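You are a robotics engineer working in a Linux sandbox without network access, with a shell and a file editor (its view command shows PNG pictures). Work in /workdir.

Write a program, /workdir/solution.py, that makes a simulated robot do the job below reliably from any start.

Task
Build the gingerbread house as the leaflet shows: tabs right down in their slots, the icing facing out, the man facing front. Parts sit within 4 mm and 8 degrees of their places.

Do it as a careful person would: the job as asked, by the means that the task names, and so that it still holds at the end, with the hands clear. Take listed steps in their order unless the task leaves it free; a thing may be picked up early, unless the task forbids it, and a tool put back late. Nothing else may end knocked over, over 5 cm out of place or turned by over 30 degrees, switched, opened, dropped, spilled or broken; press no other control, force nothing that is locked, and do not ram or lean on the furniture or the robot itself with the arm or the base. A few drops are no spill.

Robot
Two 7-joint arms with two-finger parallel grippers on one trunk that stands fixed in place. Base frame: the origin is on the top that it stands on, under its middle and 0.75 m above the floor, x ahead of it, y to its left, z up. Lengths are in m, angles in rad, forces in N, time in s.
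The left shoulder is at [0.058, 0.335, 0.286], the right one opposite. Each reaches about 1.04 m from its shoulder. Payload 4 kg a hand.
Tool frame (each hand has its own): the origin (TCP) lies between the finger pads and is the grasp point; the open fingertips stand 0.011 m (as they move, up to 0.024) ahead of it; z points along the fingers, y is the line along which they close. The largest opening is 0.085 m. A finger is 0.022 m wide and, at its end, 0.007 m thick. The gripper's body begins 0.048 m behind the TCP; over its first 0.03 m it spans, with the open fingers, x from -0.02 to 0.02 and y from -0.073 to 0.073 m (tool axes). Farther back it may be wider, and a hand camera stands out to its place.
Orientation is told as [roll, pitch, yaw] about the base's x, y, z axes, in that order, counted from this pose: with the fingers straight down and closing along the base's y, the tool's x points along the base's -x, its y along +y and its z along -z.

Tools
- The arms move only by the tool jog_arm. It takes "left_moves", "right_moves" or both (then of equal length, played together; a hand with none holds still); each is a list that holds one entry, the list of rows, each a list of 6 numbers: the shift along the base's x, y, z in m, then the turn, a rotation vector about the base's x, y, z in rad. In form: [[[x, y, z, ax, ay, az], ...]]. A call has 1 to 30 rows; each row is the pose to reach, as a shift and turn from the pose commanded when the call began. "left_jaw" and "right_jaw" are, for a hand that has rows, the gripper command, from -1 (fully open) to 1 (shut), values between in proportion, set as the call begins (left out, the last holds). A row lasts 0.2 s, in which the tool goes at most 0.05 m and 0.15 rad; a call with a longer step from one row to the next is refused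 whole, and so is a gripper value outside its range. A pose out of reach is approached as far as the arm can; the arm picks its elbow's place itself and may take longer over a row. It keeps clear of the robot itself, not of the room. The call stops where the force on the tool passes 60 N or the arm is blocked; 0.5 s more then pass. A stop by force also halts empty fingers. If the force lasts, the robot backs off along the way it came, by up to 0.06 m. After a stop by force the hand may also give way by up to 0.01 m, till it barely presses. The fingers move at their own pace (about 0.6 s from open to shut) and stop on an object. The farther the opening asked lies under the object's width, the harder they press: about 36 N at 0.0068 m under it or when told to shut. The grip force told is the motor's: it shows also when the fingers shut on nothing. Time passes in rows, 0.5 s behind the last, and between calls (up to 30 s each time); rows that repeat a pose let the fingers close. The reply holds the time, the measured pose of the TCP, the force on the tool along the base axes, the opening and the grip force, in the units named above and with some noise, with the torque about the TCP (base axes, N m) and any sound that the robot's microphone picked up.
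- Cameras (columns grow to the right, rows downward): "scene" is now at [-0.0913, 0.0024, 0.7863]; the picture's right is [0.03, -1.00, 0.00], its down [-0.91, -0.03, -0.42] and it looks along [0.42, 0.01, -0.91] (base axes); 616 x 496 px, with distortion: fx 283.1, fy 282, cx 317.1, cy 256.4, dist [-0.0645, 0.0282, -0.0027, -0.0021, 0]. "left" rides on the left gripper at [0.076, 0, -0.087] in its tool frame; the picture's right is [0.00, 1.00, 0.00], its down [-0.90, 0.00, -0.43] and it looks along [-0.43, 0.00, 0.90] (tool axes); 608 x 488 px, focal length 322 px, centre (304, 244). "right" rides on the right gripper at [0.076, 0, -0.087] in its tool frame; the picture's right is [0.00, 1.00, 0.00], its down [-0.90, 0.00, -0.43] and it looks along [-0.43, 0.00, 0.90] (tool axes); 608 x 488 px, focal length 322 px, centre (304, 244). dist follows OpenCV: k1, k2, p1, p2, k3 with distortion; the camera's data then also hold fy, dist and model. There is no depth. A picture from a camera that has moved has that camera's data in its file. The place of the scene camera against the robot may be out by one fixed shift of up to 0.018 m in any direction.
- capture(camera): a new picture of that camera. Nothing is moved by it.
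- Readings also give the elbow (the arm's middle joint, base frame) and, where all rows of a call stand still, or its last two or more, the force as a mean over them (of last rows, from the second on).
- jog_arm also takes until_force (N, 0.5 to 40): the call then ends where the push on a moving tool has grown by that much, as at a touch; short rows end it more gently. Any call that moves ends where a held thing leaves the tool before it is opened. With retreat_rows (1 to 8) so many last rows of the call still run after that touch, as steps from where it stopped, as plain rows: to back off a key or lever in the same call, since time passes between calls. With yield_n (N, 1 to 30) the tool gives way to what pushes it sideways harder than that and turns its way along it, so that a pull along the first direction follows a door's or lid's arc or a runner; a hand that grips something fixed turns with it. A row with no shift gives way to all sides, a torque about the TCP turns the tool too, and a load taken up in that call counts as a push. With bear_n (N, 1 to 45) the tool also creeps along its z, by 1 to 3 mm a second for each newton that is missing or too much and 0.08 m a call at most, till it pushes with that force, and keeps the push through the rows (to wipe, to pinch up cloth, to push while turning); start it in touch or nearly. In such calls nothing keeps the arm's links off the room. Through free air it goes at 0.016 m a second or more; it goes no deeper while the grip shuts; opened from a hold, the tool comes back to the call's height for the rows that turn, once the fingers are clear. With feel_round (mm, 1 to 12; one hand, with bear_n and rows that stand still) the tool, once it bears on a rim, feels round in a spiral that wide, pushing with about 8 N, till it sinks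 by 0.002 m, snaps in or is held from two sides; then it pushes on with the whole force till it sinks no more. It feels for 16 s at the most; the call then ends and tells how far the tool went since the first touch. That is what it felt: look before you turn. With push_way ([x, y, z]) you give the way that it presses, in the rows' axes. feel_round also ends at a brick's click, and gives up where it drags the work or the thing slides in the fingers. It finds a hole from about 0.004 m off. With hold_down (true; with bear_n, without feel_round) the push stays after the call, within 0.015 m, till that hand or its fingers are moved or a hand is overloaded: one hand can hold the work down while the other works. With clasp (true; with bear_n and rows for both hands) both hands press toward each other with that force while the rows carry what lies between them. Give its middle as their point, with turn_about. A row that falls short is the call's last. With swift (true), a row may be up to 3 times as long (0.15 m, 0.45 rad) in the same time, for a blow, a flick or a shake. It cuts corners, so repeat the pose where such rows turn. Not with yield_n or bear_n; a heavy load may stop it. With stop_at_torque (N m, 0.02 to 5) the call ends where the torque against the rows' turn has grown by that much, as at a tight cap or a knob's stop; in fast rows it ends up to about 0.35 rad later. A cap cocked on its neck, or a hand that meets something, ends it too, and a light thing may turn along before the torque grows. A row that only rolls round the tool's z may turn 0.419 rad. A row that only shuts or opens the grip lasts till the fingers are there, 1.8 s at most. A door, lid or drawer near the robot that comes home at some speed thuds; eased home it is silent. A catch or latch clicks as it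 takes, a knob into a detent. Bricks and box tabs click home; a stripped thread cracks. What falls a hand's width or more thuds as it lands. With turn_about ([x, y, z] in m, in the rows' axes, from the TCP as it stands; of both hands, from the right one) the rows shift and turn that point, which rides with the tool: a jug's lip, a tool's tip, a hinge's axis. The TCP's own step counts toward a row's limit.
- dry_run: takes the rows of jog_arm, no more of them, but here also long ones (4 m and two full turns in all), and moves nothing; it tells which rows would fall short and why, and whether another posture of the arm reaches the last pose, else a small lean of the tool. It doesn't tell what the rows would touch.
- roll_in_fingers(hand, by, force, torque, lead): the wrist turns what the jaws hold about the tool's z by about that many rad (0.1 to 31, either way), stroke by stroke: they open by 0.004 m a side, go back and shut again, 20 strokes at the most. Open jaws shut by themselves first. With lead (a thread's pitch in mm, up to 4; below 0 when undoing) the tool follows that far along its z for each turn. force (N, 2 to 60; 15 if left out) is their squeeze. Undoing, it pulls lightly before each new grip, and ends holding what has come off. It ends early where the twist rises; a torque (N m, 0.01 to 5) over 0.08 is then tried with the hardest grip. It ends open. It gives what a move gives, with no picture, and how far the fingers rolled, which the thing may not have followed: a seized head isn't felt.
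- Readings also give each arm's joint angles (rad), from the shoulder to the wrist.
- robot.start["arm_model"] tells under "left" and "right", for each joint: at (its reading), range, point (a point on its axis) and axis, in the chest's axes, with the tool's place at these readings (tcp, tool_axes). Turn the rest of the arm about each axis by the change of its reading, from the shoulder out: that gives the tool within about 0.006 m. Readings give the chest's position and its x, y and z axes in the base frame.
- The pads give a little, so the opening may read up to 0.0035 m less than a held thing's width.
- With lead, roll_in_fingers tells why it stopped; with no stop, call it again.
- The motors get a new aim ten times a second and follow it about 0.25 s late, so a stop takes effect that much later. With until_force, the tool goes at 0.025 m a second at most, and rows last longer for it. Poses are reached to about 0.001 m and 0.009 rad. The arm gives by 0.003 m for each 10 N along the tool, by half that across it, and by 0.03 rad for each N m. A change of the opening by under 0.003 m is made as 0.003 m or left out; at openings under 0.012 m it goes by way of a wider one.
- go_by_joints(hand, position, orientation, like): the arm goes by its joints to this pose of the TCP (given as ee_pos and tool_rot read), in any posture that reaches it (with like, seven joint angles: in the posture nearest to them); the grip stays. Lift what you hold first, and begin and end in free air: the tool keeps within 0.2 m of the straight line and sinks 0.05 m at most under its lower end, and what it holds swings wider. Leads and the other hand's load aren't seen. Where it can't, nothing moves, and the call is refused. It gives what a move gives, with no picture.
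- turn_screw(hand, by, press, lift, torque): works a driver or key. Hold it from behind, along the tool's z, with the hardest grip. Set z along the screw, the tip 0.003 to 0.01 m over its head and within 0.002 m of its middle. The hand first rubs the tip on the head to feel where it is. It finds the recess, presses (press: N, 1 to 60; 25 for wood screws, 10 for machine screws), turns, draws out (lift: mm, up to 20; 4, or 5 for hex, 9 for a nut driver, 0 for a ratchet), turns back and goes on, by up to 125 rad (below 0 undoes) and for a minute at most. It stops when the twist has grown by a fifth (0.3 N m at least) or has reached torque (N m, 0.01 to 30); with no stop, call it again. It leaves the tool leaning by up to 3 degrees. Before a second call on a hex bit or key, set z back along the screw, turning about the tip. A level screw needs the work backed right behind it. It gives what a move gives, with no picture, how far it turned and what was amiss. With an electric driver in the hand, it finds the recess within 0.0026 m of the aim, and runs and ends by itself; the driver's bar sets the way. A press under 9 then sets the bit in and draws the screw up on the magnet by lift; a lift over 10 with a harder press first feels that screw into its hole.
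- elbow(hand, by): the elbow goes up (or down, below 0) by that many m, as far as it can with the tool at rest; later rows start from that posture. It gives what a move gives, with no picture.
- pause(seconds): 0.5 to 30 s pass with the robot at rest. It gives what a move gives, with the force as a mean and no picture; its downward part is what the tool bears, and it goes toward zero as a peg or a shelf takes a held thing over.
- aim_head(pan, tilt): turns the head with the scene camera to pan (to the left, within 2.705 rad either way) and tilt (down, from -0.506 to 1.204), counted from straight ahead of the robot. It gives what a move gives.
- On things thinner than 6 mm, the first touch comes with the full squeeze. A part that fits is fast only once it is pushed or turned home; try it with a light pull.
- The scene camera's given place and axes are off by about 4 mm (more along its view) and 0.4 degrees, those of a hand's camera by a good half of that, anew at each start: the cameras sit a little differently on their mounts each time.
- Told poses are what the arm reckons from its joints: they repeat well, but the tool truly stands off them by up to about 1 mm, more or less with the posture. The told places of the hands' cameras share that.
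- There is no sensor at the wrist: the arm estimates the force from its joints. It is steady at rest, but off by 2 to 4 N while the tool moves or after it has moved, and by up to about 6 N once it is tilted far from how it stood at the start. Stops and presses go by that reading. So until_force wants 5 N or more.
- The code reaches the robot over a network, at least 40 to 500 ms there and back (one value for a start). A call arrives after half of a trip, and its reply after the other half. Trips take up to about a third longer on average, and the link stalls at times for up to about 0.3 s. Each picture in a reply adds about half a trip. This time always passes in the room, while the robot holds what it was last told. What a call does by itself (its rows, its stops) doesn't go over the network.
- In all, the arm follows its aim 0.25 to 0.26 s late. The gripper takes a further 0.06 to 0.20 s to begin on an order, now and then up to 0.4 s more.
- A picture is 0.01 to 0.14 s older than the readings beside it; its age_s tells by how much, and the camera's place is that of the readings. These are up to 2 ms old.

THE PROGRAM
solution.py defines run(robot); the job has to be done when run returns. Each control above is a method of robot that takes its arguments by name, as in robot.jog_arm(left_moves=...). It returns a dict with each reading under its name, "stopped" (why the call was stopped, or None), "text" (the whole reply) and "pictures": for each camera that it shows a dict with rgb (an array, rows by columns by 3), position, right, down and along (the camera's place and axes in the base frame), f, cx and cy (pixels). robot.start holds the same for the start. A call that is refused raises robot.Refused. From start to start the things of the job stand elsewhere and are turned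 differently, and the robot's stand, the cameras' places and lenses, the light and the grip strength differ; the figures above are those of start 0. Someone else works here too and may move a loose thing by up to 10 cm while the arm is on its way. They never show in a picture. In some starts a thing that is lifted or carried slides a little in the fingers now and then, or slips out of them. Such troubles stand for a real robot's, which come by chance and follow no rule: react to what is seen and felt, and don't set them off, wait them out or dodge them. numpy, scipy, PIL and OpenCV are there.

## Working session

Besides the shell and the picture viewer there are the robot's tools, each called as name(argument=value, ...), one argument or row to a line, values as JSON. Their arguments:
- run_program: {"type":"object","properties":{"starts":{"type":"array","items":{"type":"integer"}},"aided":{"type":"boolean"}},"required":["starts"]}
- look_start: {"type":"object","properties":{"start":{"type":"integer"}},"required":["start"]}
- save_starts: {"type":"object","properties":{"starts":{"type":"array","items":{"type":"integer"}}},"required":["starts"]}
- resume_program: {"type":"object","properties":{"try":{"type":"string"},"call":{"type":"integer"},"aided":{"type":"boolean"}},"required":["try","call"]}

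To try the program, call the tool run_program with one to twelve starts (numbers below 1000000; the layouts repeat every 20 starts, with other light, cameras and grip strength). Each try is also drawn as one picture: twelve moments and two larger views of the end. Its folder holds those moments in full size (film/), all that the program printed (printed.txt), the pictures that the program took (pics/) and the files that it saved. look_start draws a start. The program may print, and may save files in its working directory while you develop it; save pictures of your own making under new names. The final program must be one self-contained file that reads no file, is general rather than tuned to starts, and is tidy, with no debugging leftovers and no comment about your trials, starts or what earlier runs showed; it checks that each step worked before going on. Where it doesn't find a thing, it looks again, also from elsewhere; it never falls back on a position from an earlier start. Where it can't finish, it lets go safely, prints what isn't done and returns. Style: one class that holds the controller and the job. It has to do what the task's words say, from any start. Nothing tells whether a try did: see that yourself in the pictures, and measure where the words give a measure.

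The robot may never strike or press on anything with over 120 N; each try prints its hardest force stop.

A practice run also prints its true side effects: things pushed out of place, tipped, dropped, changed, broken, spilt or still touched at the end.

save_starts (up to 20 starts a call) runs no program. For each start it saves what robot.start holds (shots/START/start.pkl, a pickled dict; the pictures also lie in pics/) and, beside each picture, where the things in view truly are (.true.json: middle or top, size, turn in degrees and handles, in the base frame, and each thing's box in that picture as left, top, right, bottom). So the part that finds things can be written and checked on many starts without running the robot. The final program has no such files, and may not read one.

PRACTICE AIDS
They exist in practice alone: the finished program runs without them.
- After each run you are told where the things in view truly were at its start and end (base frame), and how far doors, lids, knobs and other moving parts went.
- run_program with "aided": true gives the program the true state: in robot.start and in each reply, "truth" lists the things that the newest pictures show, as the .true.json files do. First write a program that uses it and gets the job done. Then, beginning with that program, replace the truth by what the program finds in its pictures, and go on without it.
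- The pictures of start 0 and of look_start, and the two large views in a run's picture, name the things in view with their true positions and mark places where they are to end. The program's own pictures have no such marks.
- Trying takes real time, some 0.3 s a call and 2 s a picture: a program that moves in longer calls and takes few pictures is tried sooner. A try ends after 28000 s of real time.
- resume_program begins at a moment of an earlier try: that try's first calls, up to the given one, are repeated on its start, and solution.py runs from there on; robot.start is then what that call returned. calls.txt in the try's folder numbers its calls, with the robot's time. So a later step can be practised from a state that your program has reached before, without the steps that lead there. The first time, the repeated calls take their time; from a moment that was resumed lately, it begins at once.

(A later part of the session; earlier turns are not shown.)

run_program(
  starts=[100,102,103,105,107,109],
  aided=true,
)

```text
start 100: the program ran to its end; ended at 329 s after 179 calls; force stops 0; side effects: none; picture: runs/011_start100/film.png
truly, at the start (base frame, m): door gable middle [0.263, -0.143, 0.076], turned 45.0 degrees; window gable middle [0.173, -0.053, 0.076], turned 45.0 degrees; gingerbread wall middle [0.581, 0.204, 0.043], turned 45.0 degrees; gingerbread wall middle [0.507, 0.278, 0.043], turned 45.0 degrees; gingerbread fir middle [0.315, -0.251, 0.054], turned 45.0 degrees; gingerbread fir middle [0.704, 0.152, 0.054], turned 45.0 degrees; gingerbread man middle [0.376, -0.192, 0.05], turned 45.0 degrees; gingerbread roof middle [0.121, -0.197, 0.05], turned 135.0 degrees; gingerbread roof middle [0.646, 0.328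, 0.05], turned -45.0 degrees; candy stick middle [0.713, 0.113, 0.02], turned 42.0 degrees; lollipop middle [0.643, 0.092, 0.049], turned 45.0 degrees; lollipop middle [0.76, 0.209, 0.049], turned 45.0 degrees; gingerbread leaflet middle [0.235, 0.241, 0.133], turned 45.0 degrees; gingerbread ground middle [0.407, 0.053, 0.019], turned 45.0 degrees; gingerbread work board middle [0.435, 0.032, 0.013], turned 45.0 degrees
truly, at the end (base frame, m): door gable middle [0.428, 0.032, 0.08], turned 45.0 degrees; window gable middle [0.356, 0.104, 0.08], turned -135.0 degrees; gingerbread wall middle [0.354, 0.031, 0.047], turned -45.0 degrees; gingerbread wall middle [0.428, 0.105, 0.047], turned 135.0 degrees; gingerbread fir middle [0.315, -0.251, 0.054], turned 45.0 degrees; gingerbread man middle [0.376, -0.192, 0.05], turned 45.0 degrees; gingerbread roof middle [0.422, 0.098, 0.104], turned 135.0 degrees; gingerbread roof middle [0.362, 0.038, 0.104], turned -45.0 degrees; candy stick middle [0.391, 0.069, 0.14], turned -45.0 degrees; lollipop middle [0.458, 0.144, 0.052], turned 47.0 degrees; gingerbread ground middle [0.407, 0.053, 0.019], turned 45.0 degrees; gingerbread work board middle [0.435, 0.032, 0.013], turned 45.0 degrees; gingerbread leaflet middle [0.235, 0.241, 0.133], turned 45.0 degrees
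truly, parts that move: coffee mill crank turns from 0 (shut) to 360 (open) degrees: -0 at the start, -0 to -0 on the way, -0 at the end; spinner lid turns from 0 (shut) to 100 (open) degrees: -0 at the start, -0 to -0 on the way, -0 at the end; spinner basket turns from 0 (shut) to 360 (open) degrees: -0 at the start, -0 to -0 on the way, -0 at the end
 jog 3  [ 362.2 -114.1   84.2] F [0.5, 1.5, -1.9] w 0.0092 0.0 
169 316.6 jog 23  [-79.4  29.9  81.9] F [-0.5, 2.7, -0.2] w 0.0092 0.0  jL [ 0.5  0.5 -0.2  1.9 -0.1  0.7  1.7] jR [ 0.1  0.7 -0.2  1.4 -0.4  1.5 -1. ]
  cams 77 [ 0.12  0.44 -0.31 -0.01  0.    0.  ] [ 0.44 -0.66 -0.68  0.06  0.02 -0.01]
  fit 78 [76, 77] lollipop m 0.15/39 moved [ 0.89  0.   -0.17  0.   -0.24 -0.  ] off [-15.94  -0.03   8.34  -0.08   5.55   0.41]
172 320.1 jog 8 U [-72.8  29.6  78.8] F [-1.2, -1.0, 0.8] w 0.0092 0.1 stopped in row 8 (left hand): the force on the tool changed by as much as was asked; the commanded pose now lies on the row's line, as far along as the tool got stopped in row 8 (left hand): the force on the tool changed by as much as was asked; the commanded pose now lies on the row's line, as far along as the tool got
  cams 79 [ 0.11  0.13 -0.5   0.01  0.    0.  ] [-0.07 -0.14  0.07  0.01 -0.    0.02]
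  fit 80 [78, 79] lollipop m 0.12/20 moved [-1.38  0.    0.8   0.    1.08 -0.  ] off [-18.5   -0.17 -10.63   0.04   3.19  -0.  ]
175 322.2 jog 1  [-72.3  29.8  79.4] F [-2.2, -0.8, 1.3] w 0.0152 0.0 
176 323.9 jog 5  [-65.2  29.4 139.2] F [-0.6, 0.8, -0.7] w 0.0152 0.1 
  fit 81 [80, 81] lollipop m 0.00/0 moved [ 0. -0.  0.  0.  0. -0.] off [ 0. -0.  0.  0.  0. -0.]
===== man call 178
plan man [-10.29  -1.4   78.16   0.   -36.     0.  ] gaps [23.68  3.  ]
179 328.4 jog 12  [-198.2 -109.2  169.8] F [0.7, 0.5, -1.4] w 0.02 0.1  left hand out of reach, approached as far as the arm can: row 9 (row 9: the arm would meet the other arm; short by 0.014 m and 0.035 rad) jL [1.3 0.8 0.  1.  0.4 1.5 1. ] jR [-0.   0.6 -0.   1.1  0.   1.4 -0.6]
Traceback (most recent call last):
  File "solution.py", line 997, in run
    _B.build()
    ~~~~~~~~^^
  File "solution.py", line 920, in build
    goal = self.take(part, self.site @ goal)
  File "solution.py", line 979, in take
    self.tag = part.name; print('=====', part.name, 'call', self.robot.n); return super().take(part, goal)
                                                                                  ~~~~~~~~~~~~^^^^^^^^^^^^
  File "solution.py", line 807, in take
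    self.travel([self.aim["left"]] * (len(away) // 2) + self.across(above), away, thickness + 0.009)
    ~~~~~~~~~~~^^^^^^^^^^^^^^^^^^^^^^^^^^^^^^^^^^^^^^^^^^^^^^^^^^^^^^^^^^^^^^^^^^^^^^^^^^^^^^^^^^^^^
  File "solution.py", line 608, in travel
    raise RuntimeError("a move through free air did not arrive")
RuntimeError: a move through free air did not arrive

start 102: the program ran to its end; ended at 281 s after 177 calls; force stops 0; side effects: none; picture: runs/011_start102/film.png
truly, at the start (base frame, m): door gable middle [0.263, -0.143, 0.076], turned 45.0 degrees; window gable middle [0.173, -0.053, 0.076], turned 45.0 degrees; gingerbread wall middle [0.581, 0.204, 0.043], turned 45.0 degrees; gingerbread wall middle [0.507, 0.278, 0.043], turned 45.0 degrees; gingerbread fir middle [0.315, -0.251, 0.054], turned 45.0 degrees; gingerbread fir middle [0.704, 0.152, 0.054], turned 45.0 degrees; gingerbread man middle [0.376, -0.192, 0.05], turned 45.0 degrees; gingerbread roof middle [0.121, -0.197, 0.05], turned 135.0 degrees; gingerbread roof middle [0.646, 0.328, 0.05], turned -45.0 degrees; candy stick middle [0.214, -0.079, 0.02], turned -145.0 degrees; lollipop middle [0.643, 0.092, 0.049], turned 45.0 degrees; lollipop middle [0.76, 0.209, 0.049], turned 45.0 degrees; gingerbread ground middle [0.407, 0.053, 0.019], turned 45.0 degrees; gingerbread leaflet middle [0.224, 0.232, 0.133], turned 46.0 degrees; gingerbread work board middle [0.435, 0.032, 0.013], turned 45.0 degrees
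truly, at the end (base frame, m): door gable middle [0.436, 0.023, 0.079], turned 45.0 degrees; window gable middle [0.355, 0.105, 0.08], turned -135.0 degrees; gingerbread wall middle [0.353, 0.031, 0.047], turned -45.0 degrees; gingerbread wall middle [0.423, 0.099, 0.054], turned 133.0 degrees; gingerbread fir middle [0.315, -0.251, 0.054], turned 45.0 degrees; gingerbread man middle [0.376, -0.192, 0.05], turned 45.0 degrees; gingerbread roof middle [0.421, 0.098, 0.104], turned 135.0 degrees; gingerbread roof middle [0.361, 0.038, 0.104], turned -45.0 degrees; candy stick middle [0.385, 0.075, 0.088], turned -45.0 degrees; lollipop middle [0.457, 0.15, 0.052], turned 45.0 degrees; lollipop middle [0.315, -0.001, 0.052], turned 45.0 degrees; gingerbread ground middle [0.407, 0.053, 0.019], turned 45.0 degrees; gingerbread work board middle [0.435, 0.032, 0.013], turned 45.0 degrees; gingerbread leaflet middle [0.224, 0.232, 0.133], turned 46.0 degrees
truly, parts that move: coffee mill crank turns from 0 (shut) to 360 (open) degrees: -0 at the start, -0 to -0 on the way, -0 at the end; spinner lid turns from 0 (shut) to 100 (open) degrees: -0 at the start, -0 to -0 on the way, -0 at the end; spinner basket turns from 0 (shut) to 360 (open) degrees: -0 at the start, -0 to -0 on the way, -0 at the end
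 -0.   -0.08  0.19 -0.35] at [ 359.47 -139.13  -12.      0.12    0.25   -0.14]
164 260.2 jog 8 U [ 352.3 -139.2   62.7] F [1.6, 1.3, 2.8] w 0.0189 0.0 
165 261.4 jog 2  [ 352.2 -139.3   62.6] F [1.3, 1.3, 2.5] w 0.01 1.8 
166 262.5 jog 3  [ 352.4 -139.1   82.9] F [0.8, 0.3, 0.4] w 0.01 1.2 
167 267.2 jog 20  [-110.5   30.3   80.6] F [-0.1, 1.0, 2.8] w 0.01 1.9  jL [ 1.7  0.7  0.8  1.8 -0.1  0.9 -1.8] jR [ 0.   0.7 -0.2  1.4 -0.4  1.5 -1. ]
  cams 77 [ 0.78 -0.19 -0.03  0.    0.02 -0.01] [-0.65 -0.12  0.12  0.   -0.02 -0.02]
  fit 78 [76, 77] lollipop m 0.41/72 moved [ 0.46 -0.   -2.04 -0.   -0.46 -0.  ] off [ 1.44  0.29 16.33 -0.15 -0.29 -0.25]
170 269.3 jog 6 U [-111.4   29.5   61.9] F [1.5, 1.6, 5.0] w 0.01 2.1 
  cams 79 [ 0.71 -0.14 -0.05  0.    0.01 -0.01] [-0.64  0.06  0.2  -0.01 -0.02 -0.  ]
  fit 80 [78, 79] lollipop m 0.19/24 moved [ 0.35  0.   -0.33  0.   -1.66 -0.  ] off [-17.22  -0.54  -0.02  -0.14   5.95  -0.25]
173 270.5 jog 1  [-111.5   29.3   62.3] F [1.4, 1.7, 5.0] w 0.0149 0.1 
174 272.1 jog 5  [-136.6   30.   118.1] F [-0.5, 1.0, -0.1] w 0.0149 0.1 
  fit 81 [80, 81] lollipop m 0.35/77 moved [ 0.43 -1.36 -1.1   0.1   0.12 -0.12] off [ 0.43 -1.36 -1.1   0.1   0.12 -0.12]
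  TRUTH lollipop [  0.65  -2.17 -23.39] 45.0 6 [0.015, 0.089]
===== man call 176
plan man [-10.29  -1.4   78.16   0.   -36.     0.  ] gaps [23.68  3.5 ]
177 280.8 jog 30  [-200.9  -86.   163.1] F [1.1, 1.2, 2.3] w 0.0197 0.1  left hand out of reach, approached as far as the arm can: row 22 (row 22: the arm would meet the other arm; short by 0.004 m and 0.07 rad) jL [ 1.   1.1 -1.   1.   1.1  1.9 -0.5] jR [-0.1  0.6 -0.1  1.1  0.1  1.4 -0.6]
Traceback (most recent call last):
  File "solution.py", line 997, in run
    _B.build()
    ~~~~~~~~^^
  File "solution.py", line 920, in build
    goal = self.take(part, self.site @ goal)
  File "solution.py", line 979, in take
    self.tag = part.name; print('=====', part.name, 'call', self.robot.n); return super().take(part, goal)
                                                                                  ~~~~~~~~~~~~^^^^^^^^^^^^
  File "solution.py", line 807, in take
    self.travel([self.aim["left"]] * (len(away) // 2) + self.across(above), away, thickness + 0.009)
    ~~~~~~~~~~~^^^^^^^^^^^^^^^^^^^^^^^^^^^^^^^^^^^^^^^^^^^^^^^^^^^^^^^^^^^^^^^^^^^^^^^^^^^^^^^^^^^^^
  File "solution.py", line 608, in travel
    raise RuntimeError("a move through free air did not arrive")
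RuntimeError: a move through free air did not arrive

start 103: the program ran to its end; ended at 293 s after 177 calls; force stops 0; side effects: none; picture: runs/011_start103/film.png
truly, at the start (base frame, m): door gable middle [0.263, -0.143, 0.076], turned 45.0 degrees; window gable middle [0.173, -0.053, 0.076], turned 45.0 degrees; gingerbread wall middle [0.581, 0.204, 0.043], turned 45.0 degrees; gingerbread wall middle [0.507, 0.278, 0.043], turned 45.0 degrees; gingerbread fir middle [0.315, -0.251, 0.054], turned 45.0 degrees; gingerbread fir middle [0.704, 0.152, 0.054], turned 45.0 degrees; gingerbread man middle [0.376, -0.192, 0.05], turned 45.0 degrees; gingerbread roof middle [0.121, -0.197, 0.05], turned 135.0 degrees; gingerbread roof middle [0.646, 0.328, 0.05], turned -45.0 degrees; candy stick middle [0.445, -0.102, 0.02], turned 44.0 degrees; lollipop middle [0.643, 0.092, 0.049], turned 45.0 degrees; lollipop middle [0.76, 0.209, 0.049], turned 45.0 degrees; gingerbread ground middle [0.407, 0.053, 0.019], turned 45.0 degrees; gingerbread leaflet middle [0.23, 0.237, 0.133], turned 45.0 degrees; gingerbread work board middle [0.435, 0.032, 0.013], turned 45.0 degrees
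truly, at the end (base frame, m): door gable middle [0.428, 0.031, 0.08], turned 45.0 degrees; window gable middle [0.356, 0.104, 0.08], turned -135.0 degrees; gingerbread wall middle [0.353, 0.031, 0.047], turned -45.0 degrees; gingerbread wall middle [0.428, 0.105, 0.047], turned 135.0 degrees; gingerbread fir middle [0.315, -0.251, 0.054], turned 45.0 degrees; gingerbread man middle [0.376, -0.192, 0.05], turned 45.0 degrees; gingerbread roof middle [0.421, 0.098, 0.104], turned 135.0 degrees; gingerbread roof middle [0.362, 0.038, 0.104], turned -45.0 degrees; candy stick middle [0.392, 0.068, 0.14], turned 135.0 degrees; lollipop middle [0.455, 0.146, 0.052], turned 43.0 degrees; lollipop middle [0.311, -0.001, 0.052], turned 45.0 degrees; gingerbread ground middle [0.407, 0.053, 0.019], turned 45.0 degrees; gingerbread work board middle [0.435, 0.032, 0.013], turned 45.0 degrees; gingerbread leaflet middle [0.23, 0.237, 0.133], turned 45.0 degrees
truly, parts that move: coffee mill crank turns from 0 (shut) to 360 (open) degrees: -0 at the start, -0 to -0 on the way, -0 at the end; spinner lid turns from 0 (shut) to 100 (open) degrees: -0 at the start, -0 to -0 on the way, -0 at the end; spinner basket turns from 0 (shut) to 360 (open) degrees: -0 at the start, -0 to -0 on the way, -0 at the end
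   0.    0.14] at [ 352.86 -138.61  -11.99   -0.03    0.09    0.08]
164 271.0 jog 8 U [ 346.3 -138.7   62.2] F [-0.4, -0.4, 0.6] w 0.0196 0.1 
165 272.2 jog 2  [ 346.1 -138.9   62.6] F [-0.5, -0.5, 0.8] w 0.01 1.6 
166 273.4 jog 3  [ 346.  -139.4   83.5] F [0.2, 0.4, 0.0] w 0.01 2.2 
167 278.3 jog 21  [-110.2   30.3   80.5] F [-0.8, -0.3, 2.7] w 0.01 1.9  jL [ 1.8  0.8  0.9  1.8 -0.2  0.9 -1.7] jR [ 0.1  0.7 -0.2  1.4 -0.4  1.5 -1. ]
  cams 77 [ 1.8   0.3  -0.07 -0.01  0.04 -0.02] [-0.15  0.41 -0.01 -0.02 -0.01  0.  ]
  fit 78 [76, 77] lollipop m 0.47/97 moved [ 1.59  0.13 -0.69 -0.02 -0.26  0.03] off [ 8.08  0.15 17.88 -0.01 -0.43  0.1 ]
170 280.7 jog 7 U [-118.3   29.9   61.8] F [0.6, -1.9, 2.8] w 0.0096 2.4 
  cams 79 [ 1.98  0.38 -0.06 -0.02  0.03 -0.02] [-0.26 -0.08  0.02  0.   -0.01  0.  ]
  fit 80 [78, 79] lollipop m 0.19/23 moved [ 0.76  0.   -0.05  0.   -0.37 -0.  ] off [-17.41  -0.38  -8.7   -0.01   5.2    0.09]
173 282.2 jog 1  [-118.3   30.2   61.5] F [0.7, -1.8, 0.3] w 0.0148 0.1 
174 284.0 jog 5  [-142.7   30.3  116.2] F [-0.2, 0.3, 1.8] w 0.0148 0.0 
  fit 81 [80, 81] lollipop m 0.55/126 moved [ 1.06 -0.69  1.9   0.79 -5.34 -0.19] off [ 1.06 -0.69  1.9   0.79 -5.34 -0.19]
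  TRUTH lollipop [ -2.86  -0.93 -26.15] 45.0 5 [0.014, 0.09]
===== man call 176
plan man [-10.29  -1.4   78.16   0.   -36.     0.  ] gaps [23.97  3.  ]
177 292.5 jog 30  [-201.2  -82.1  162.6] F [-1.0, -0.4, 0.5] w 0.0196 0.1  left hand out of reach, approached as far as the arm can: row 22 (row 22: the arm would meet the other arm; short by 0.008 m and 0.122 rad) jL [ 1.   1.  -0.9  1.   1.   1.8 -0.6] jR [-0.   0.6 -0.1  1.1  0.   1.4 -0.6]
Traceback (most recent call last):
  File "solution.py", line 997, in run
    _B.build()
    ~~~~~~~~^^
  File "solution.py", line 920, in build
    goal = self.take(part, self.site @ goal)
  File "solution.py", line 979, in take
    self.tag = part.name; print('=====', part.name, 'call', self.robot.n); return super().take(part, goal)
                                                                                  ~~~~~~~~~~~~^^^^^^^^^^^^
  File "solution.py", line 807, in take
    self.travel([self.aim["left"]] * (len(away) // 2) + self.across(above), away, thickness + 0.009)
    ~~~~~~~~~~~^^^^^^^^^^^^^^^^^^^^^^^^^^^^^^^^^^^^^^^^^^^^^^^^^^^^^^^^^^^^^^^^^^^^^^^^^^^^^^^^^^^^^
  File "solution.py", line 608, in travel
    raise RuntimeError("a move through free air did not arrive")
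RuntimeError: a move through free air did not arrive

start 105: the program ran to its end; ended at 319 s after 177 calls; force stops 0; side effects: none; picture: runs/011_start105/film.png
truly, at the start (base frame, m): door gable middle [0.263, -0.143, 0.076], turned 45.0 degrees; window gable middle [0.173, -0.053, 0.076], turned 45.0 degrees; gingerbread wall middle [0.581, 0.204, 0.043], turned 45.0 degrees; gingerbread wall middle [0.507, 0.278, 0.043], turned 45.0 degrees; gingerbread fir middle [0.315, -0.251, 0.054], turned 45.0 degrees; gingerbread fir middle [0.704, 0.152, 0.054], turned 45.0 degrees; gingerbread man middle [0.376, -0.192, 0.05], turned 45.0 degrees; gingerbread roof middle [0.121, -0.197, 0.05], turned 135.0 degrees; gingerbread roof middle [0.646, 0.328, 0.05], turned -45.0 degrees; candy stick middle [0.498, -0.051, 0.02], turned -134.0 degrees; lollipop middle [0.643, 0.092, 0.049], turned 45.0 degrees; lollipop middle [0.76, 0.209, 0.049], turned 45.0 degrees; gingerbread ground middle [0.407, 0.053, 0.019], turned 45.0 degrees; gingerbread leaflet middle [0.23, 0.237, 0.133], turned 45.0 degrees; gingerbread work board middle [0.435, 0.032, 0.013], turned 45.0 degrees
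truly, at the end (base frame, m): door gable middle [0.428, 0.032, 0.08], turned 45.0 degrees; window gable middle [0.356, 0.104, 0.08], turned -135.0 degrees; gingerbread wall middle [0.354, 0.031, 0.047], turned -45.0 degrees; gingerbread wall middle [0.429, 0.106, 0.047], turned 135.0 degrees; gingerbread fir middle [0.315, -0.251, 0.054], turned 45.0 degrees; gingerbread man middle [0.376, -0.192, 0.05], turned 45.0 degrees; gingerbread roof middle [0.421, 0.098, 0.104], turned 135.0 degrees; gingerbread roof middle [0.361, 0.039, 0.104], turned -45.0 degrees; candy stick middle [0.39, 0.069, 0.14], turned 135.0 degrees; lollipop middle [0.457, 0.144, 0.052], turned 47.0 degrees; lollipop middle [0.311, -0.001, 0.052], turned 45.0 degrees; gingerbread ground middle [0.407, 0.053, 0.019], turned 45.0 degrees; gingerbread work board middle [0.435, 0.032, 0.013], turned 45.0 degrees; gingerbread leaflet middle [0.23, 0.237, 0.133], turned 45.0 degrees
truly, parts that move: coffee mill crank turns from 0 (shut) to 360 (open) degrees: -0 at the start, -0 to -0 on the way, -0 at the end; spinner lid turns from 0 (shut) to 100 (open) degrees: -0 at the start, -0 to -0 on the way, -0 at the end; spinner basket turns from 0 (shut) to 360 (open) degrees: -0 at the start, -0 to -0 on the way, -0 at the end
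-0.27] at [ 357.36 -139.43  -12.      0.12    0.11   -0.05]
164 295.8 jog 8 U [ 350.6 -139.8   62.2] F [-1.0, -1.6, 0.5] w 0.0196 0.0 
165 297.3 jog 2  [ 350.4 -139.8   62.3] F [-1.0, -1.6, 0.7] w 0.0101 1.9 
166 298.7 jog 3  [ 350.5 -140.1   82.4] F [-0.5, 0.0, -1.2] w 0.0101 1.7 
167 303.5 jog 20  [-110.5   31.1   80. ] F [-1.0, 0.5, 0.9] w 0.0101 2.2  jL [ 1.7  0.7  0.7  1.8 -0.1  0.9 -1.8] jR [ 0.1  0.7 -0.2  1.4 -0.4  1.5 -1. ]
  cams 77 [ 0.22  0.26 -0.47 -0.    0.   -0.02] [-0.3  -0.48 -0.26  0.03 -0.01 -0.03]
  fit 78 [76, 77] lollipop m 0.43/78 moved [-0.73 -0.14  1.03  0.01 -1.78 -0.04] off [ 2.59  0.4  17.25 -0.23  0.33 -0.08]
170 306.5 jog 7 U [-114.    30.    62.7] F [0.2, -0.1, 3.0] w 0.0095 2.3 
  cams 79 [ 0.02  0.39 -0.37 -0.01  0.   -0.  ] [-0.29  0.17  0.09 -0.02 -0.01  0.01]
  fit 80 [78, 79] lollipop m 0.21/27 moved [ 0.99  0.   -0.22  0.   -1.49  0.  ] off [-17.8   -0.31  -2.65   0.14   6.39  -0.05]
173 308.4 jog 1  [-113.3   30.9   60.8] F [-0.2, -0.5, -0.1] w 0.0148 0.0 
174 310.3 jog 5  [-138.6   30.1  116.1] F [0.0, -0.4, 0.9] w 0.0148 0.0 
  fit 81 [80, 81] lollipop m 0.53/122 moved [ 0.94 -0.64  1.5   0.75 -5.    0.15] off [ 0.94 -0.64  1.5   0.75 -5.    0.15]
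  TRUTH lollipop [ -2.25  -0.32 -20.94] 45.0 5 [0.014, 0.09]
===== man call 176
plan man [-10.29  -1.4   78.16   0.   -36.     0.  ] gaps [23.58  4.  ]
177 319.3 jog 30  [-199.9  -82.6  162.8] F [-0.6, 0.5, 0.5] w 0.0196 0.1  left hand out of reach, approached as far as the arm can: row 22 (row 22: the arm would meet the other arm; short by 0.008 m and 0.122 rad) jL [ 0.9  1.1 -1.   1.   1.1  1.9 -0.6] jR [-0.   0.6 -0.1  1.1  0.   1.4 -0.6]
Traceback (most recent call last):
  File "solution.py", line 997, in run
    _B.build()
    ~~~~~~~~^^
  File "solution.py", line 920, in build
    goal = self.take(part, self.site @ goal)
  File "solution.py", line 979, in take
    self.tag = part.name; print('=====', part.name, 'call', self.robot.n); return super().take(part, goal)
                                                                                  ~~~~~~~~~~~~^^^^^^^^^^^^
  File "solution.py", line 807, in take
    self.travel([self.aim["left"]] * (len(away) // 2) + self.across(above), away, thickness + 0.009)
    ~~~~~~~~~~~^^^^^^^^^^^^^^^^^^^^^^^^^^^^^^^^^^^^^^^^^^^^^^^^^^^^^^^^^^^^^^^^^^^^^^^^^^^^^^^^^^^^^
  File "solution.py", line 608, in travel
    raise RuntimeError("a move through free air did not arrive")
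RuntimeError: a move through free air did not arrive

start 107: the program ran to its end; ended at 336 s after 176 calls; force stops 0; side effects: none; picture: runs/011_start107/film.png
truly, at the start (base frame, m): door gable middle [0.298, -0.107, 0.076], turned 45.0 degrees; window gable middle [0.209, -0.018, 0.076], turned 45.0 degrees; gingerbread wall middle [0.616, 0.239, 0.043], turned 45.0 degrees; gingerbread wall middle [0.542, 0.314, 0.043], turned 45.0 degrees; gingerbread fir middle [0.35, -0.216, 0.054], turned 45.0 degrees; gingerbread fir middle [0.739, 0.187, 0.054], turned 45.0 degrees; gingerbread man middle [0.411, -0.157, 0.05], turned 45.0 degrees; gingerbread roof middle [0.157, -0.162, 0.05], turned 135.0 degrees; gingerbread roof middle [0.681, 0.363, 0.05], turned -45.0 degrees; candy stick middle [0.604, -0.02, 0.02], turned -150.0 degrees; lollipop middle [0.679, 0.127, 0.049], turned 45.0 degrees; lollipop middle [0.796, 0.244, 0.049], turned 45.0 degrees; gingerbread leaflet middle [0.265, 0.272, 0.133], turned 45.0 degrees; gingerbread ground middle [0.442, 0.088, 0.019], turned 45.0 degrees; gingerbread work board middle [0.47, 0.067, 0.013], turned 45.0 degrees; spinner lid middle [0.539, 0.685, 0.156], turned to -0.0 degrees (shut 0.0, open 100.0)
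truly, at the end (base frame, m): door gable middle [0.463, 0.067, 0.079], turned 45.0 degrees; window gable middle [0.391, 0.14, 0.079], turned -135.0 degrees; gingerbread wall middle [0.389, 0.067, 0.046], turned -45.0 degrees; gingerbread wall middle [0.464, 0.141, 0.046], turned 135.0 degrees; gingerbread fir middle [0.35, -0.216, 0.054], turned 45.0 degrees; gingerbread man middle [0.411, -0.157, 0.05], turned 45.0 degrees; gingerbread roof middle [0.156, -0.161, 0.05], turned 135.0 degrees; gingerbread roof middle [0.398, 0.073, 0.103], turned -45.0 degrees; candy stick middle [0.43, 0.101, 0.139], turned 135.0 degrees; lollipop middle [0.492, 0.18, 0.052], turned 45.0 degrees; gingerbread ground middle [0.442, 0.088, 0.019], turned 45.0 degrees; gingerbread work board middle [0.47, 0.067, 0.013], turned 45.0 degrees; gingerbread leaflet middle [0.265, 0.272, 0.133], turned 45.0 degrees
truly, parts that move: spinner lid turns from 0 (shut) to 100 (open) degrees: -0 at the start, -0 to -0 on the way, -0 at the end; coffee mill crank turns from 0 (shut) to 360 (open) degrees: -0 at the start, -0 to -0 on the way, -0 at the end; spinner basket turns from 0 (shut) to 360 (open) degrees: -0 at the start, -0 to -0 on the way, -0 at the end
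0.0188 0.1 
164 312.7 jog 2  [ 351.2 -145.4   62.5] F [3.6, -1.0, -2.5] w 0.0093 0.1 stopped in row 2 (left hand): the held thing left the tool; the commanded pose is now the measured one stopped in row 2 (left hand): the held thing left the tool; the commanded pose is now the measured one
165 314.3 jog 3  [ 351.1 -145.6   82.9] F [1.8, -2.7, -1.5] w 0.0093 0.1 
166 319.4 jog 21  [-110.6   30.3   80.3] F [2.1, -0.4, -0.5] w 0.0093 0.0  jL [ 1.6  0.7  0.7  1.9  0.   0.8 -1.8] jR [ 0.1  0.8 -0.2  1.2 -0.4  1.5 -1.1]
  cams 77 [ 1.33  0.39 -0.33 -0.01  0.03 -0.02] [-0.45  0.01 -0.25 -0.   -0.02 -0.04]
  fit 78 [76, 77] lollipop m 0.19/33 moved [-0.69  0.01 -0.04  0.    0.38 -0.  ] off [-17.1   -0.3   18.05  -0.17  10.31   0.09]
169 322.7 jog 7 U [-106.9   29.9   61.6] F [1.7, -2.6, -1.6] w 0.0093 0.1 
  cams 79 [ 1.57 -0.14 -0.04  0.01  0.02 -0.03] [-0.26  0.14 -0.17 -0.01 -0.01 -0.02]
  fit 80 [78, 79] lollipop m 0.27/45 moved [-0.61  0.   -0.24  0.   -0.6   0.  ] off [-17.48  -0.02   7.31  -0.04   3.52  -0.  ]
172 324.9 jog 1  [-106.8   29.9   61.7] F [1.8, -2.4, -1.6] w 0.0151 0.1 
173 326.8 jog 5  [-141.5   30.3  111.4] F [0.6, -2.4, 1.0] w 0.0151 0.2 
  fit 81 [80, 81] lollipop m 0.00/0 moved [ 0. -0.  0. -0. -0.  0.] off [ 0. -0.  0. -0. -0.  0.]
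===== man call 175
plan man [-10.29  -1.4   78.16   0.   -36.     0.  ] gaps [23.66  2.5 ]
176 335.9 jog 30  [-208.4  -96.3  163.2] F [2.1, -1.5, 2.0] w 0.02 0.0  left hand out of reach, approached as far as the arm can: row 24 (row 24: the arm would meet the other arm; short by 0.008 m and 0.122 rad) jL [ 1.   1.  -0.7  1.1  1.   1.8 -0.2] jR [ 0.   0.7 -0.1  0.9  0.   1.5 -0.7]
Traceback (most recent call last):
  File "solution.py", line 997, in run
    _B.build()
    ~~~~~~~~^^
  File "solution.py", line 920, in build
    goal = self.take(part, self.site @ goal)
  File "solution.py", line 979, in take
    self.tag = part.name; print('=====', part.name, 'call', self.robot.n); return super().take(part, goal)
                                                                                  ~~~~~~~~~~~~^^^^^^^^^^^^
  File "solution.py", line 807, in take
    self.travel([self.aim["left"]] * (len(away) // 2) + self.across(above), away, thickness + 0.009)
    ~~~~~~~~~~~^^^^^^^^^^^^^^^^^^^^^^^^^^^^^^^^^^^^^^^^^^^^^^^^^^^^^^^^^^^^^^^^^^^^^^^^^^^^^^^^^^^^^
  File "solution.py", line 608, in travel
    raise RuntimeError("a move through free air did not arrive")
RuntimeError: a move through free air did not arrive

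start 109: the program ran to its end; ended at 354 s after 177 calls; force stops 0; side effects: none; picture: runs/011_start109/film.png
truly, at the start (base frame, m): door gable middle [0.263, -0.143, 0.076], turned 45.0 degrees; window gable middle [0.173, -0.053, 0.076], turned 45.0 degrees; gingerbread wall middle [0.581, 0.204, 0.043], turned 45.0 degrees; gingerbread wall middle [0.507, 0.278, 0.043], turned 45.0 degrees; gingerbread fir middle [0.315, -0.251, 0.054], turned 45.0 degrees; gingerbread fir middle [0.704, 0.152, 0.054], turned 45.0 degrees; gingerbread man middle [0.376, -0.192, 0.05], turned 45.0 degrees; gingerbread roof middle [0.121, -0.197, 0.05], turned 135.0 degrees; gingerbread roof middle [0.646, 0.328, 0.05], turned -45.0 degrees; candy stick middle [0.622, 0.02, 0.02], turned -130.0 degrees; lollipop middle [0.643, 0.092, 0.049], turned 45.0 degrees; lollipop middle [0.76, 0.209, 0.049], turned 45.0 degrees; gingerbread ground middle [0.407, 0.053, 0.019], turned 45.0 degrees; gingerbread leaflet middle [0.23, 0.237, 0.133], turned 45.0 degrees; gingerbread work board middle [0.435, 0.032, 0.013], turned 45.0 degrees
truly, at the end (base frame, m): door gable middle [0.428, 0.032, 0.08], turned 45.0 degrees; window gable middle [0.355, 0.104, 0.08], turned -135.0 degrees; gingerbread wall middle [0.354, 0.031, 0.047], turned -45.0 degrees; gingerbread wall middle [0.429, 0.106, 0.047], turned 135.0 degrees; gingerbread fir middle [0.315, -0.251, 0.054], turned 45.0 degrees; gingerbread man middle [0.376, -0.192, 0.05], turned 45.0 degrees; gingerbread roof middle [0.422, 0.098, 0.104], turned 135.0 degrees; gingerbread roof middle [0.362, 0.037, 0.104], turned -45.0 degrees; candy stick middle [0.39, 0.068, 0.14], turned 135.0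 degrees; lollipop middle [0.458, 0.147, 0.052], turned 45.0 degrees; lollipop middle [0.31, 0.0, 0.052], turned 45.0 degrees; gingerbread ground middle [0.407, 0.053, 0.019], turned 45.0 degrees; gingerbread work board middle [0.435, 0.032, 0.013], turned 45.0 degrees; gingerbread leaflet middle [0.23, 0.237, 0.133], turned 45.0 degrees
truly, parts that move: coffee mill crank turns from 0 (shut) to 360 (open) degrees: -0 at the start, -0 to -0 on the way, -0 at the end; spinner lid turns from 0 (shut) to 100 (open) degrees: -0 at the start, -0 to -0 on the way, -0 at the end; spinner basket turns from 0 (shut) to 360 (open) degrees: -0 at the start, -0 to -0 on the way, -0 at the end
-0.75] at [ 359.25 -140.02  -12.      0.2     0.23    0.64]
164 328.2 jog 8 U [ 351.9 -140.3   62.5] F [-0.3, -0.8, 0.4] w 0.0185 0.1 
165 329.9 jog 2  [ 351.8 -140.3   62.5] F [-0.4, -0.8, 0.5] w 0.0099 1.2 
166 331.4 jog 3  [ 352.4 -140.1   83.4] F [0.4, 0.3, -2.8] w 0.0099 1.7 
167 336.6 jog 21  [-110.8   30.5   80.2] F [-0.4, -0.2, -0.2] w 0.0099 1.2  jL [ 1.7  0.7  0.8  1.8 -0.1  0.9 -1.7] jR [ 0.1  0.7 -0.2  1.4 -0.4  1.5 -1. ]
  cams 77 [ 0.4   0.36 -0.55 -0.02  0.01 -0.  ] [ 0.37  0.78 -0.04 -0.04  0.02 -0.  ]
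  fit 78 [76, 77] lollipop m 0.47/85 moved [ 0.22 -0.03 -1.86 -0.    0.01 -0.01] off [ 0.88 -0.   16.47 -0.09 -0.05  0.06]
170 339.9 jog 6 U [-112.    30.2   63. ] F [0.1, -0.7, 2.9] w 0.0099 1.4 
  cams 79 [ 0.18 -0.01 -0.34 -0.02  0.01  0.02] [-0.04  0.06  0.08 -0.01 -0.    0.01]
  fit 80 [78, 79] lollipop m 0.21/28 moved [ 1.05  0.   -0.07  0.   -0.18 -0.  ] off [-15.96   0.07   2.14  -0.08   3.77   0.04]
173 342.5 jog 1  [-112.    30.4   62.5] F [0.0, -0.8, 0.6] w 0.0147 0.0 
174 344.4 jog 5  [-136.7   31.   117.5] F [0.6, 0.8, -1.4] w 0.0147 0.0 
  fit 81 [80, 81] lollipop m 0.59/134 moved [ 0.92  0.92  1.53 -0.99 -5.01 -0.19] off [ 0.92  0.92  1.53 -0.99 -5.01 -0.19]
  TRUTH lollipop [ -2.28   0.98 -23.65] 45.0 6 [0.014, 0.09]
===== man call 176
plan man [-10.29  -1.4   78.16   0.   -36.     0.  ] gaps [24.08  2.5 ]
177 353.9 jog 30  [-200.1  -84.6  162.3] F [-0.8, 0.3, -0.2] w 0.0196 0.1  left hand out of reach, approached as far as the arm can: row 22 (row 22: the arm would meet the other arm; short by 0.004 m and 0.052 rad) jL [ 1.   1.  -0.9  1.   1.1  1.8 -0.5] jR [-0.   0.6 -0.1  1.1  0.   1.4 -0.6]
Traceback (most recent call last):
  File "solution.py", line 997, in run
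    _B.build()
    ~~~~~~~~^^
  File "solution.py", line 920, in build
    goal = self.take(part, self.site @ goal)
  File "solution.py", line 979, in take
    self.tag = part.name; print('=====', part.name, 'call', self.robot.n); return super().take(part, goal)
                                                                                  ~~~~~~~~~~~~^^^^^^^^^^^^
  File "solution.py", line 807, in take
    self.travel([self.aim["left"]] * (len(away) // 2) + self.across(above), away, thickness + 0.009)
    ~~~~~~~~~~~^^^^^^^^^^^^^^^^^^^^^^^^^^^^^^^^^^^^^^^^^^^^^^^^^^^^^^^^^^^^^^^^^^^^^^^^^^^^^^^^^^^^^
  File "solution.py", line 608, in travel
    raise RuntimeError("a move through free air did not arrive")
RuntimeError: a move through free air did not arrive
```

```bash
cd /workdir; for s in 100 102 103 105 107 109; do echo == $s; awk '/^=====/{p=$2" "$3; g=0} / jog 2  .* w 0.0(0|1)[0-9]* [0-9.]* *$/{if(!g&&p){g=1; n=split($0,a," "); printf "%s grip %s %s | ",p,a[n-1],a[n]}} /TRUTH/{print $0} /stopped in|out of reach|heard/{print "   !!" substr($0,1,170)}' runs/011_start$s/printed.txt | cut -c1-190; done
```

```text
== 100
window gable grip 0.008 0.2 |    !!32 78.8 jog 16 U [ -0.4  70.7 134.4] F [0.0, 0.3, 0.7] w 0.0 32.6 stopped in row 15 (left hand): the force on the tool changed by as much as was asked; the
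  TRUTH window gable [-0.1  -0.36 -1.88] -135.0 0 [0.015, 0.144]
door gable grip 0.0071 28.5 |    !!44 100.8 jog 6 U [  0.2 -28.3 112.9] F [0.3, 0.2, 1.3] w 0.0071 27.4 stopped in row 6 (left hand): the force on the tool changed by as much as was asked; t
  TRUTH door gable [-0.04 -2.18 -1.76] 45.0 0 [0.015, 0.144]
wall call grip 0.0163 0.0 |   TRUTH gingerbread wall [-2.08 -0.63 -2.21] -45.0 0 [0.015, 0.078]
wall call grip 0.008 1.7 |   TRUTH gingerbread wall [ 0.57 -0.57 -2.14] 135.0 0 [0.015, 0.078]
roof call grip 0.0069 4.4 |   TRUTH gingerbread roof [ 1.74 -1.22  0.16] 135.0 40 [0.071, 0.136]
roof call grip 0.0069 6.0 |   TRUTH gingerbread roof [-1.91 -1.27  0.1 ] -45.0 40 [0.071, 0.136]
candy stick grip 0.0161 8.4 |   TRUTH candy stick [-0.11  0.21 -1.58] -45.0 13 [0.13, 0.149]
lollipop call grip 0.0097 3.0 |   TRUTH lollipop [ -3.15  -0.76 -22.52] 45.0 5 [0.014, 0.09]
   !!164 304.7 jog 8 U [ 361.7 -133.5   77. ] F [0.5, -0.3, -0.9] w 0.02 0.6 stopped in row 7 (left hand): the force on the tool changed by as much as was asked; the commanded
lollipop call grip 0.0092 0.0 |    !!172 320.1 jog 8 U [-72.8  29.6  78.8] F [-1.2, -1.0, 0.8] w 0.0092 0.1 stopped in row 8 (left hand): the force on the tool changed by as much as was aske
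   !!179 328.4 jog 12  [-198.2 -109.2  169.8] F [0.7, 0.5, -1.4] w 0.02 0.1  left hand out of reach, approached as far as the arm can: row 9 (row 9: the arm would meet the oth
== 102
window gable grip 0.0081 0.9 |    !!32 71.5 jog 17 U [ -0.1  70.1 132.2] F [-1.4, 1.8, 9.7] w 0.0 34.6 stopped in row 17 (left hand): the force on the tool changed by as much as was asked; t
  TRUTH window gable [ 0.34  2.63 -3.7 ] -135.0 0 [0.015, 0.143]
door gable grip 0.0067 26.3 |   TRUTH door gable [ 0.46 -0.6  -2.64] 45.0 0 [0.015, 0.144]
wall call grip 0.0173 0.0 |   TRUTH gingerbread wall [-2.35  1.64 -3.  ] -45.0 0 [0.015, 0.078]
wall call grip 0.0081 2.8 |   TRUTH gingerbread wall [1.72 0.35 3.97] 135.0 9 [0.016, 0.092]
roof call grip 0.0067 5.0 |   TRUTH gingerbread roof [ 2.24  0.37 -0.73] 135.0 40 [0.071, 0.137]
roof call grip 0.0067 5.4 |   TRUTH gingerbread roof [-1.42  0.27 -0.7 ] -45.0 40 [0.071, 0.137]
candy stick grip 0.0157 5.9 | lollipop call grip 0.01 0.1 |   TRUTH lollipop [  0.83   4.43 -23.46] 45.0 6 [0.014, 0.089]
lollipop call grip 0.01 1.8 |   TRUTH lollipop [  0.65  -2.17 -23.39] 45.0 6 [0.015, 0.089]
   !!177 280.8 jog 30  [-200.9  -86.   163.1] F [1.1, 1.2, 2.3] w 0.0197 0.1  left hand out of reach, approached as far as the arm can: row 22 (row 22: the arm would meet the 
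== 103
window gable grip 0.0081 1.7 |    !!32 71.5 jog 16 U [  0.   70.7 130.5] F [-0.3, -0.3, 5.3] w 0.0 23.2 stopped in row 16 (left hand): the force on the tool changed by as much as was asked; 
  TRUTH window gable [-0.46 -0.23 -6.15] -135.0 0 [0.015, 0.144]
door gable grip 0.0075 18.4 |   TRUTH door gable [-0.89 -2.76 -5.21] 45.0 0 [0.015, 0.144]
wall call grip 0.0168 0.1 |   TRUTH gingerbread wall [-3.    0.14 -5.64] -45.0 0 [0.015, 0.078]
wall call grip 0.0081 1.1 |   TRUTH gingerbread wall [ 0.36 -0.28 -5.42] 135.0 0 [0.015, 0.078]
roof call grip 0.0068 2.0 |   TRUTH gingerbread roof [ 0.74 -0.34 -3.14] 135.0 40 [0.071, 0.136]
roof call grip 0.0068 3.8 |   TRUTH gingerbread roof [-2.2  -1.27 -3.31] -45.0 40 [0.071, 0.136]
candy stick grip 0.0144 1.5 |   TRUTH candy stick [-0.45 -1.18 -4.93] 135.0 13 [0.13, 0.149]
lollipop call grip 0.0096 3.2 |    !!155 260.6 jog 8 U [99.7 30.2 65.8] F [-0.5, -0.5, 1.5] w 0.0096 3.6 stopped in row 8 (left hand): the force on the tool changed by as much as was asked; 
  TRUTH lollipop [ -4.1    1.75 -25.72] 45.0 6 [0.014, 0.09]
lollipop call grip 0.01 1.6 |   TRUTH lollipop [ -2.86  -0.93 -26.15] 45.0 5 [0.014, 0.09]
   !!177 292.5 jog 30  [-201.2  -82.1  162.6] F [-1.0, -0.4, 0.5] w 0.0196 0.1  left hand out of reach, approached as far as the arm can: row 22 (row 22: the arm would meet th
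== 105
window gable grip 0.0081 0.7 |    !!32 77.5 jog 17 U [  0.1  71.3 135.7] F [0.1, -0.6, 2.8] w 0.0 28.9 stopped in row 16 (left hand): the force on the tool changed by as much as was asked; t
  TRUTH window gable [-0.43 -0.54 -0.11] -135.0 0 [0.015, 0.144]
door gable grip 0.0076 23.8 |   TRUTH door gable [-0.39 -0.95 -0.08] 45.0 0 [0.015, 0.144]
wall call grip 0.0168 0.1 |   TRUTH gingerbread wall [-1.7  -0.07 -0.49] -45.0 0 [0.015, 0.078]
wall call grip 0.0081 1.0 |   TRUTH gingerbread wall [ 2.36 -0.03 -0.4 ] 135.0 0 [0.015, 0.078]
roof call grip 0.0067 1.4 |   TRUTH gingerbread roof [ 1.4  -0.02  1.9 ] 135.0 40 [0.071, 0.136]
roof call grip 0.0067 2.9 |   TRUTH gingerbread roof [-2.26 -0.05  1.83] -45.0 40 [0.071, 0.136]
candy stick grip 0.016 5.1 |   TRUTH candy stick [-0.46  1.39  0.16] 135.0 13 [0.13, 0.149]
lollipop call grip 0.0095 3.7 |    !!155 283.6 jog 7 U [101.5  29.9  66. ] F [-0.2, 1.5, 0.3] w 0.0095 3.6 stopped in row 7 (left hand): the force on the tool changed by as much as was asked
  TRUTH lollipop [ -2.77  -0.23 -20.76] 45.0 5 [0.014, 0.09]
lollipop call grip 0.0101 1.9 |   TRUTH lollipop [ -2.25  -0.32 -20.94] 45.0 5 [0.014, 0.09]
   !!177 319.3 jog 30  [-199.9  -82.6  162.8] F [-0.6, 0.5, 0.5] w 0.0196 0.1  left hand out of reach, approached as far as the arm can: row 22 (row 22: the arm would meet the
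== 107
window gable grip 0.0081 0.9 |    !!32 80.5 jog 16 U [  0.4  70.6 131.8] F [1.9, -1.8, 7.1] w 0.0 30.9 stopped in row 16 (left hand): the force on the tool changed by as much as was asked; t
  TRUTH window gable [ 0.27  0.85 -4.44] -135.0 0 [0.015, 0.144]
door gable grip 0.0072 25.6 |   TRUTH door gable [-0.52 -1.68 -4.38] 45.0 0 [0.015, 0.144]
wall call grip 0.0168 0.0 |   TRUTH gingerbread wall [-1.78  0.67 -4.79] -45.0 0 [0.015, 0.078]
wall call grip 0.0081 1.3 |   TRUTH gingerbread wall [ 1.58 -0.13 -4.73] 135.0 0 [0.015, 0.078]
roof call grip 0.0072 0.6 | roof call grip 0.0067 3.5 |   TRUTH gingerbread roof [-1.61 -1.43 -2.48] -45.0 40 [0.071, 0.136]
candy stick grip 0.0151 4.4 |   TRUTH candy stick [ 0.19 -4.27 -4.16] 135.0 13 [0.13, 0.149]
lollipop call grip 0.0099 0.1 |   TRUTH lollipop [ -3.54  -0.38 -24.1 ] 45.0 6 [0.014, 0.09]
   !!164 312.7 jog 2  [ 351.2 -145.4   62.5] F [3.6, -1.0, -2.5] w 0.0093 0.1 stopped in row 2 (left hand): the held thing left the tool; the commanded pose is now the measure
   !!176 335.9 jog 30  [-208.4  -96.3  163.2] F [2.1, -1.5, 2.0] w 0.02 0.0  left hand out of reach, approached as far as the arm can: row 24 (row 24: the arm would meet the o
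== 109
window gable grip 0.0077 4.4 |    !!32 83.2 jog 16 U [ -0.3  71.4 133.6] F [0.1, -1.6, -0.1] w 0.0 24.8 stopped in row 15 (left hand): the force on the tool changed by as much as was asked; 
  TRUTH window gable [-0.32  0.55 -3.02] -135.0 0 [0.015, 0.144]
door gable grip 0.0077 21.0 |   TRUTH door gable [ 0.2  -1.99 -2.9 ] 45.0 0 [0.015, 0.144]
wall call grip 0.0167 0.1 |   TRUTH gingerbread wall [-1.76 -0.31 -3.27] -45.0 0 [0.015, 0.078]
wall call grip 0.0079 1.4 |   TRUTH gingerbread wall [ 2.3  -0.5  -3.35] 135.0 0 [0.015, 0.078]
roof call grip 0.0068 2.9 |   TRUTH gingerbread roof [ 2.14 -1.12 -1.03] 135.0 40 [0.071, 0.136]
roof call grip 0.0068 3.8 |   TRUTH gingerbread roof [-2.23 -1.68 -0.97] -45.0 40 [0.071, 0.136]
candy stick grip 0.0161 5.4 |   TRUTH candy stick [-1.08  0.41 -2.71] 135.0 13 [0.13, 0.149]
lollipop call grip 0.0099 2.2 |    !!155 314.5 jog 6 U [102.7  28.8  66.3] F [-0.8, -0.5, -0.2] w 0.0097 2.9 stopped in row 6 (left hand): the force on the tool changed by as much as was ask
  TRUTH lollipop [ -1.39   0.61 -23.79] 45.0 1 [0.015, 0.089]
lollipop call grip 0.0099 1.2 |   TRUTH lollipop [ -2.28   0.98 -23.65] 45.0 6 [0.014, 0.09]
   !!177 353.9 jog 30  [-200.1  -84.6  162.3] F [-0.8, 0.3, -0.2] w 0.0196 0.1  left hand out of reach, approached as far as the arm can: row 22 (row 22: the arm would meet th
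```

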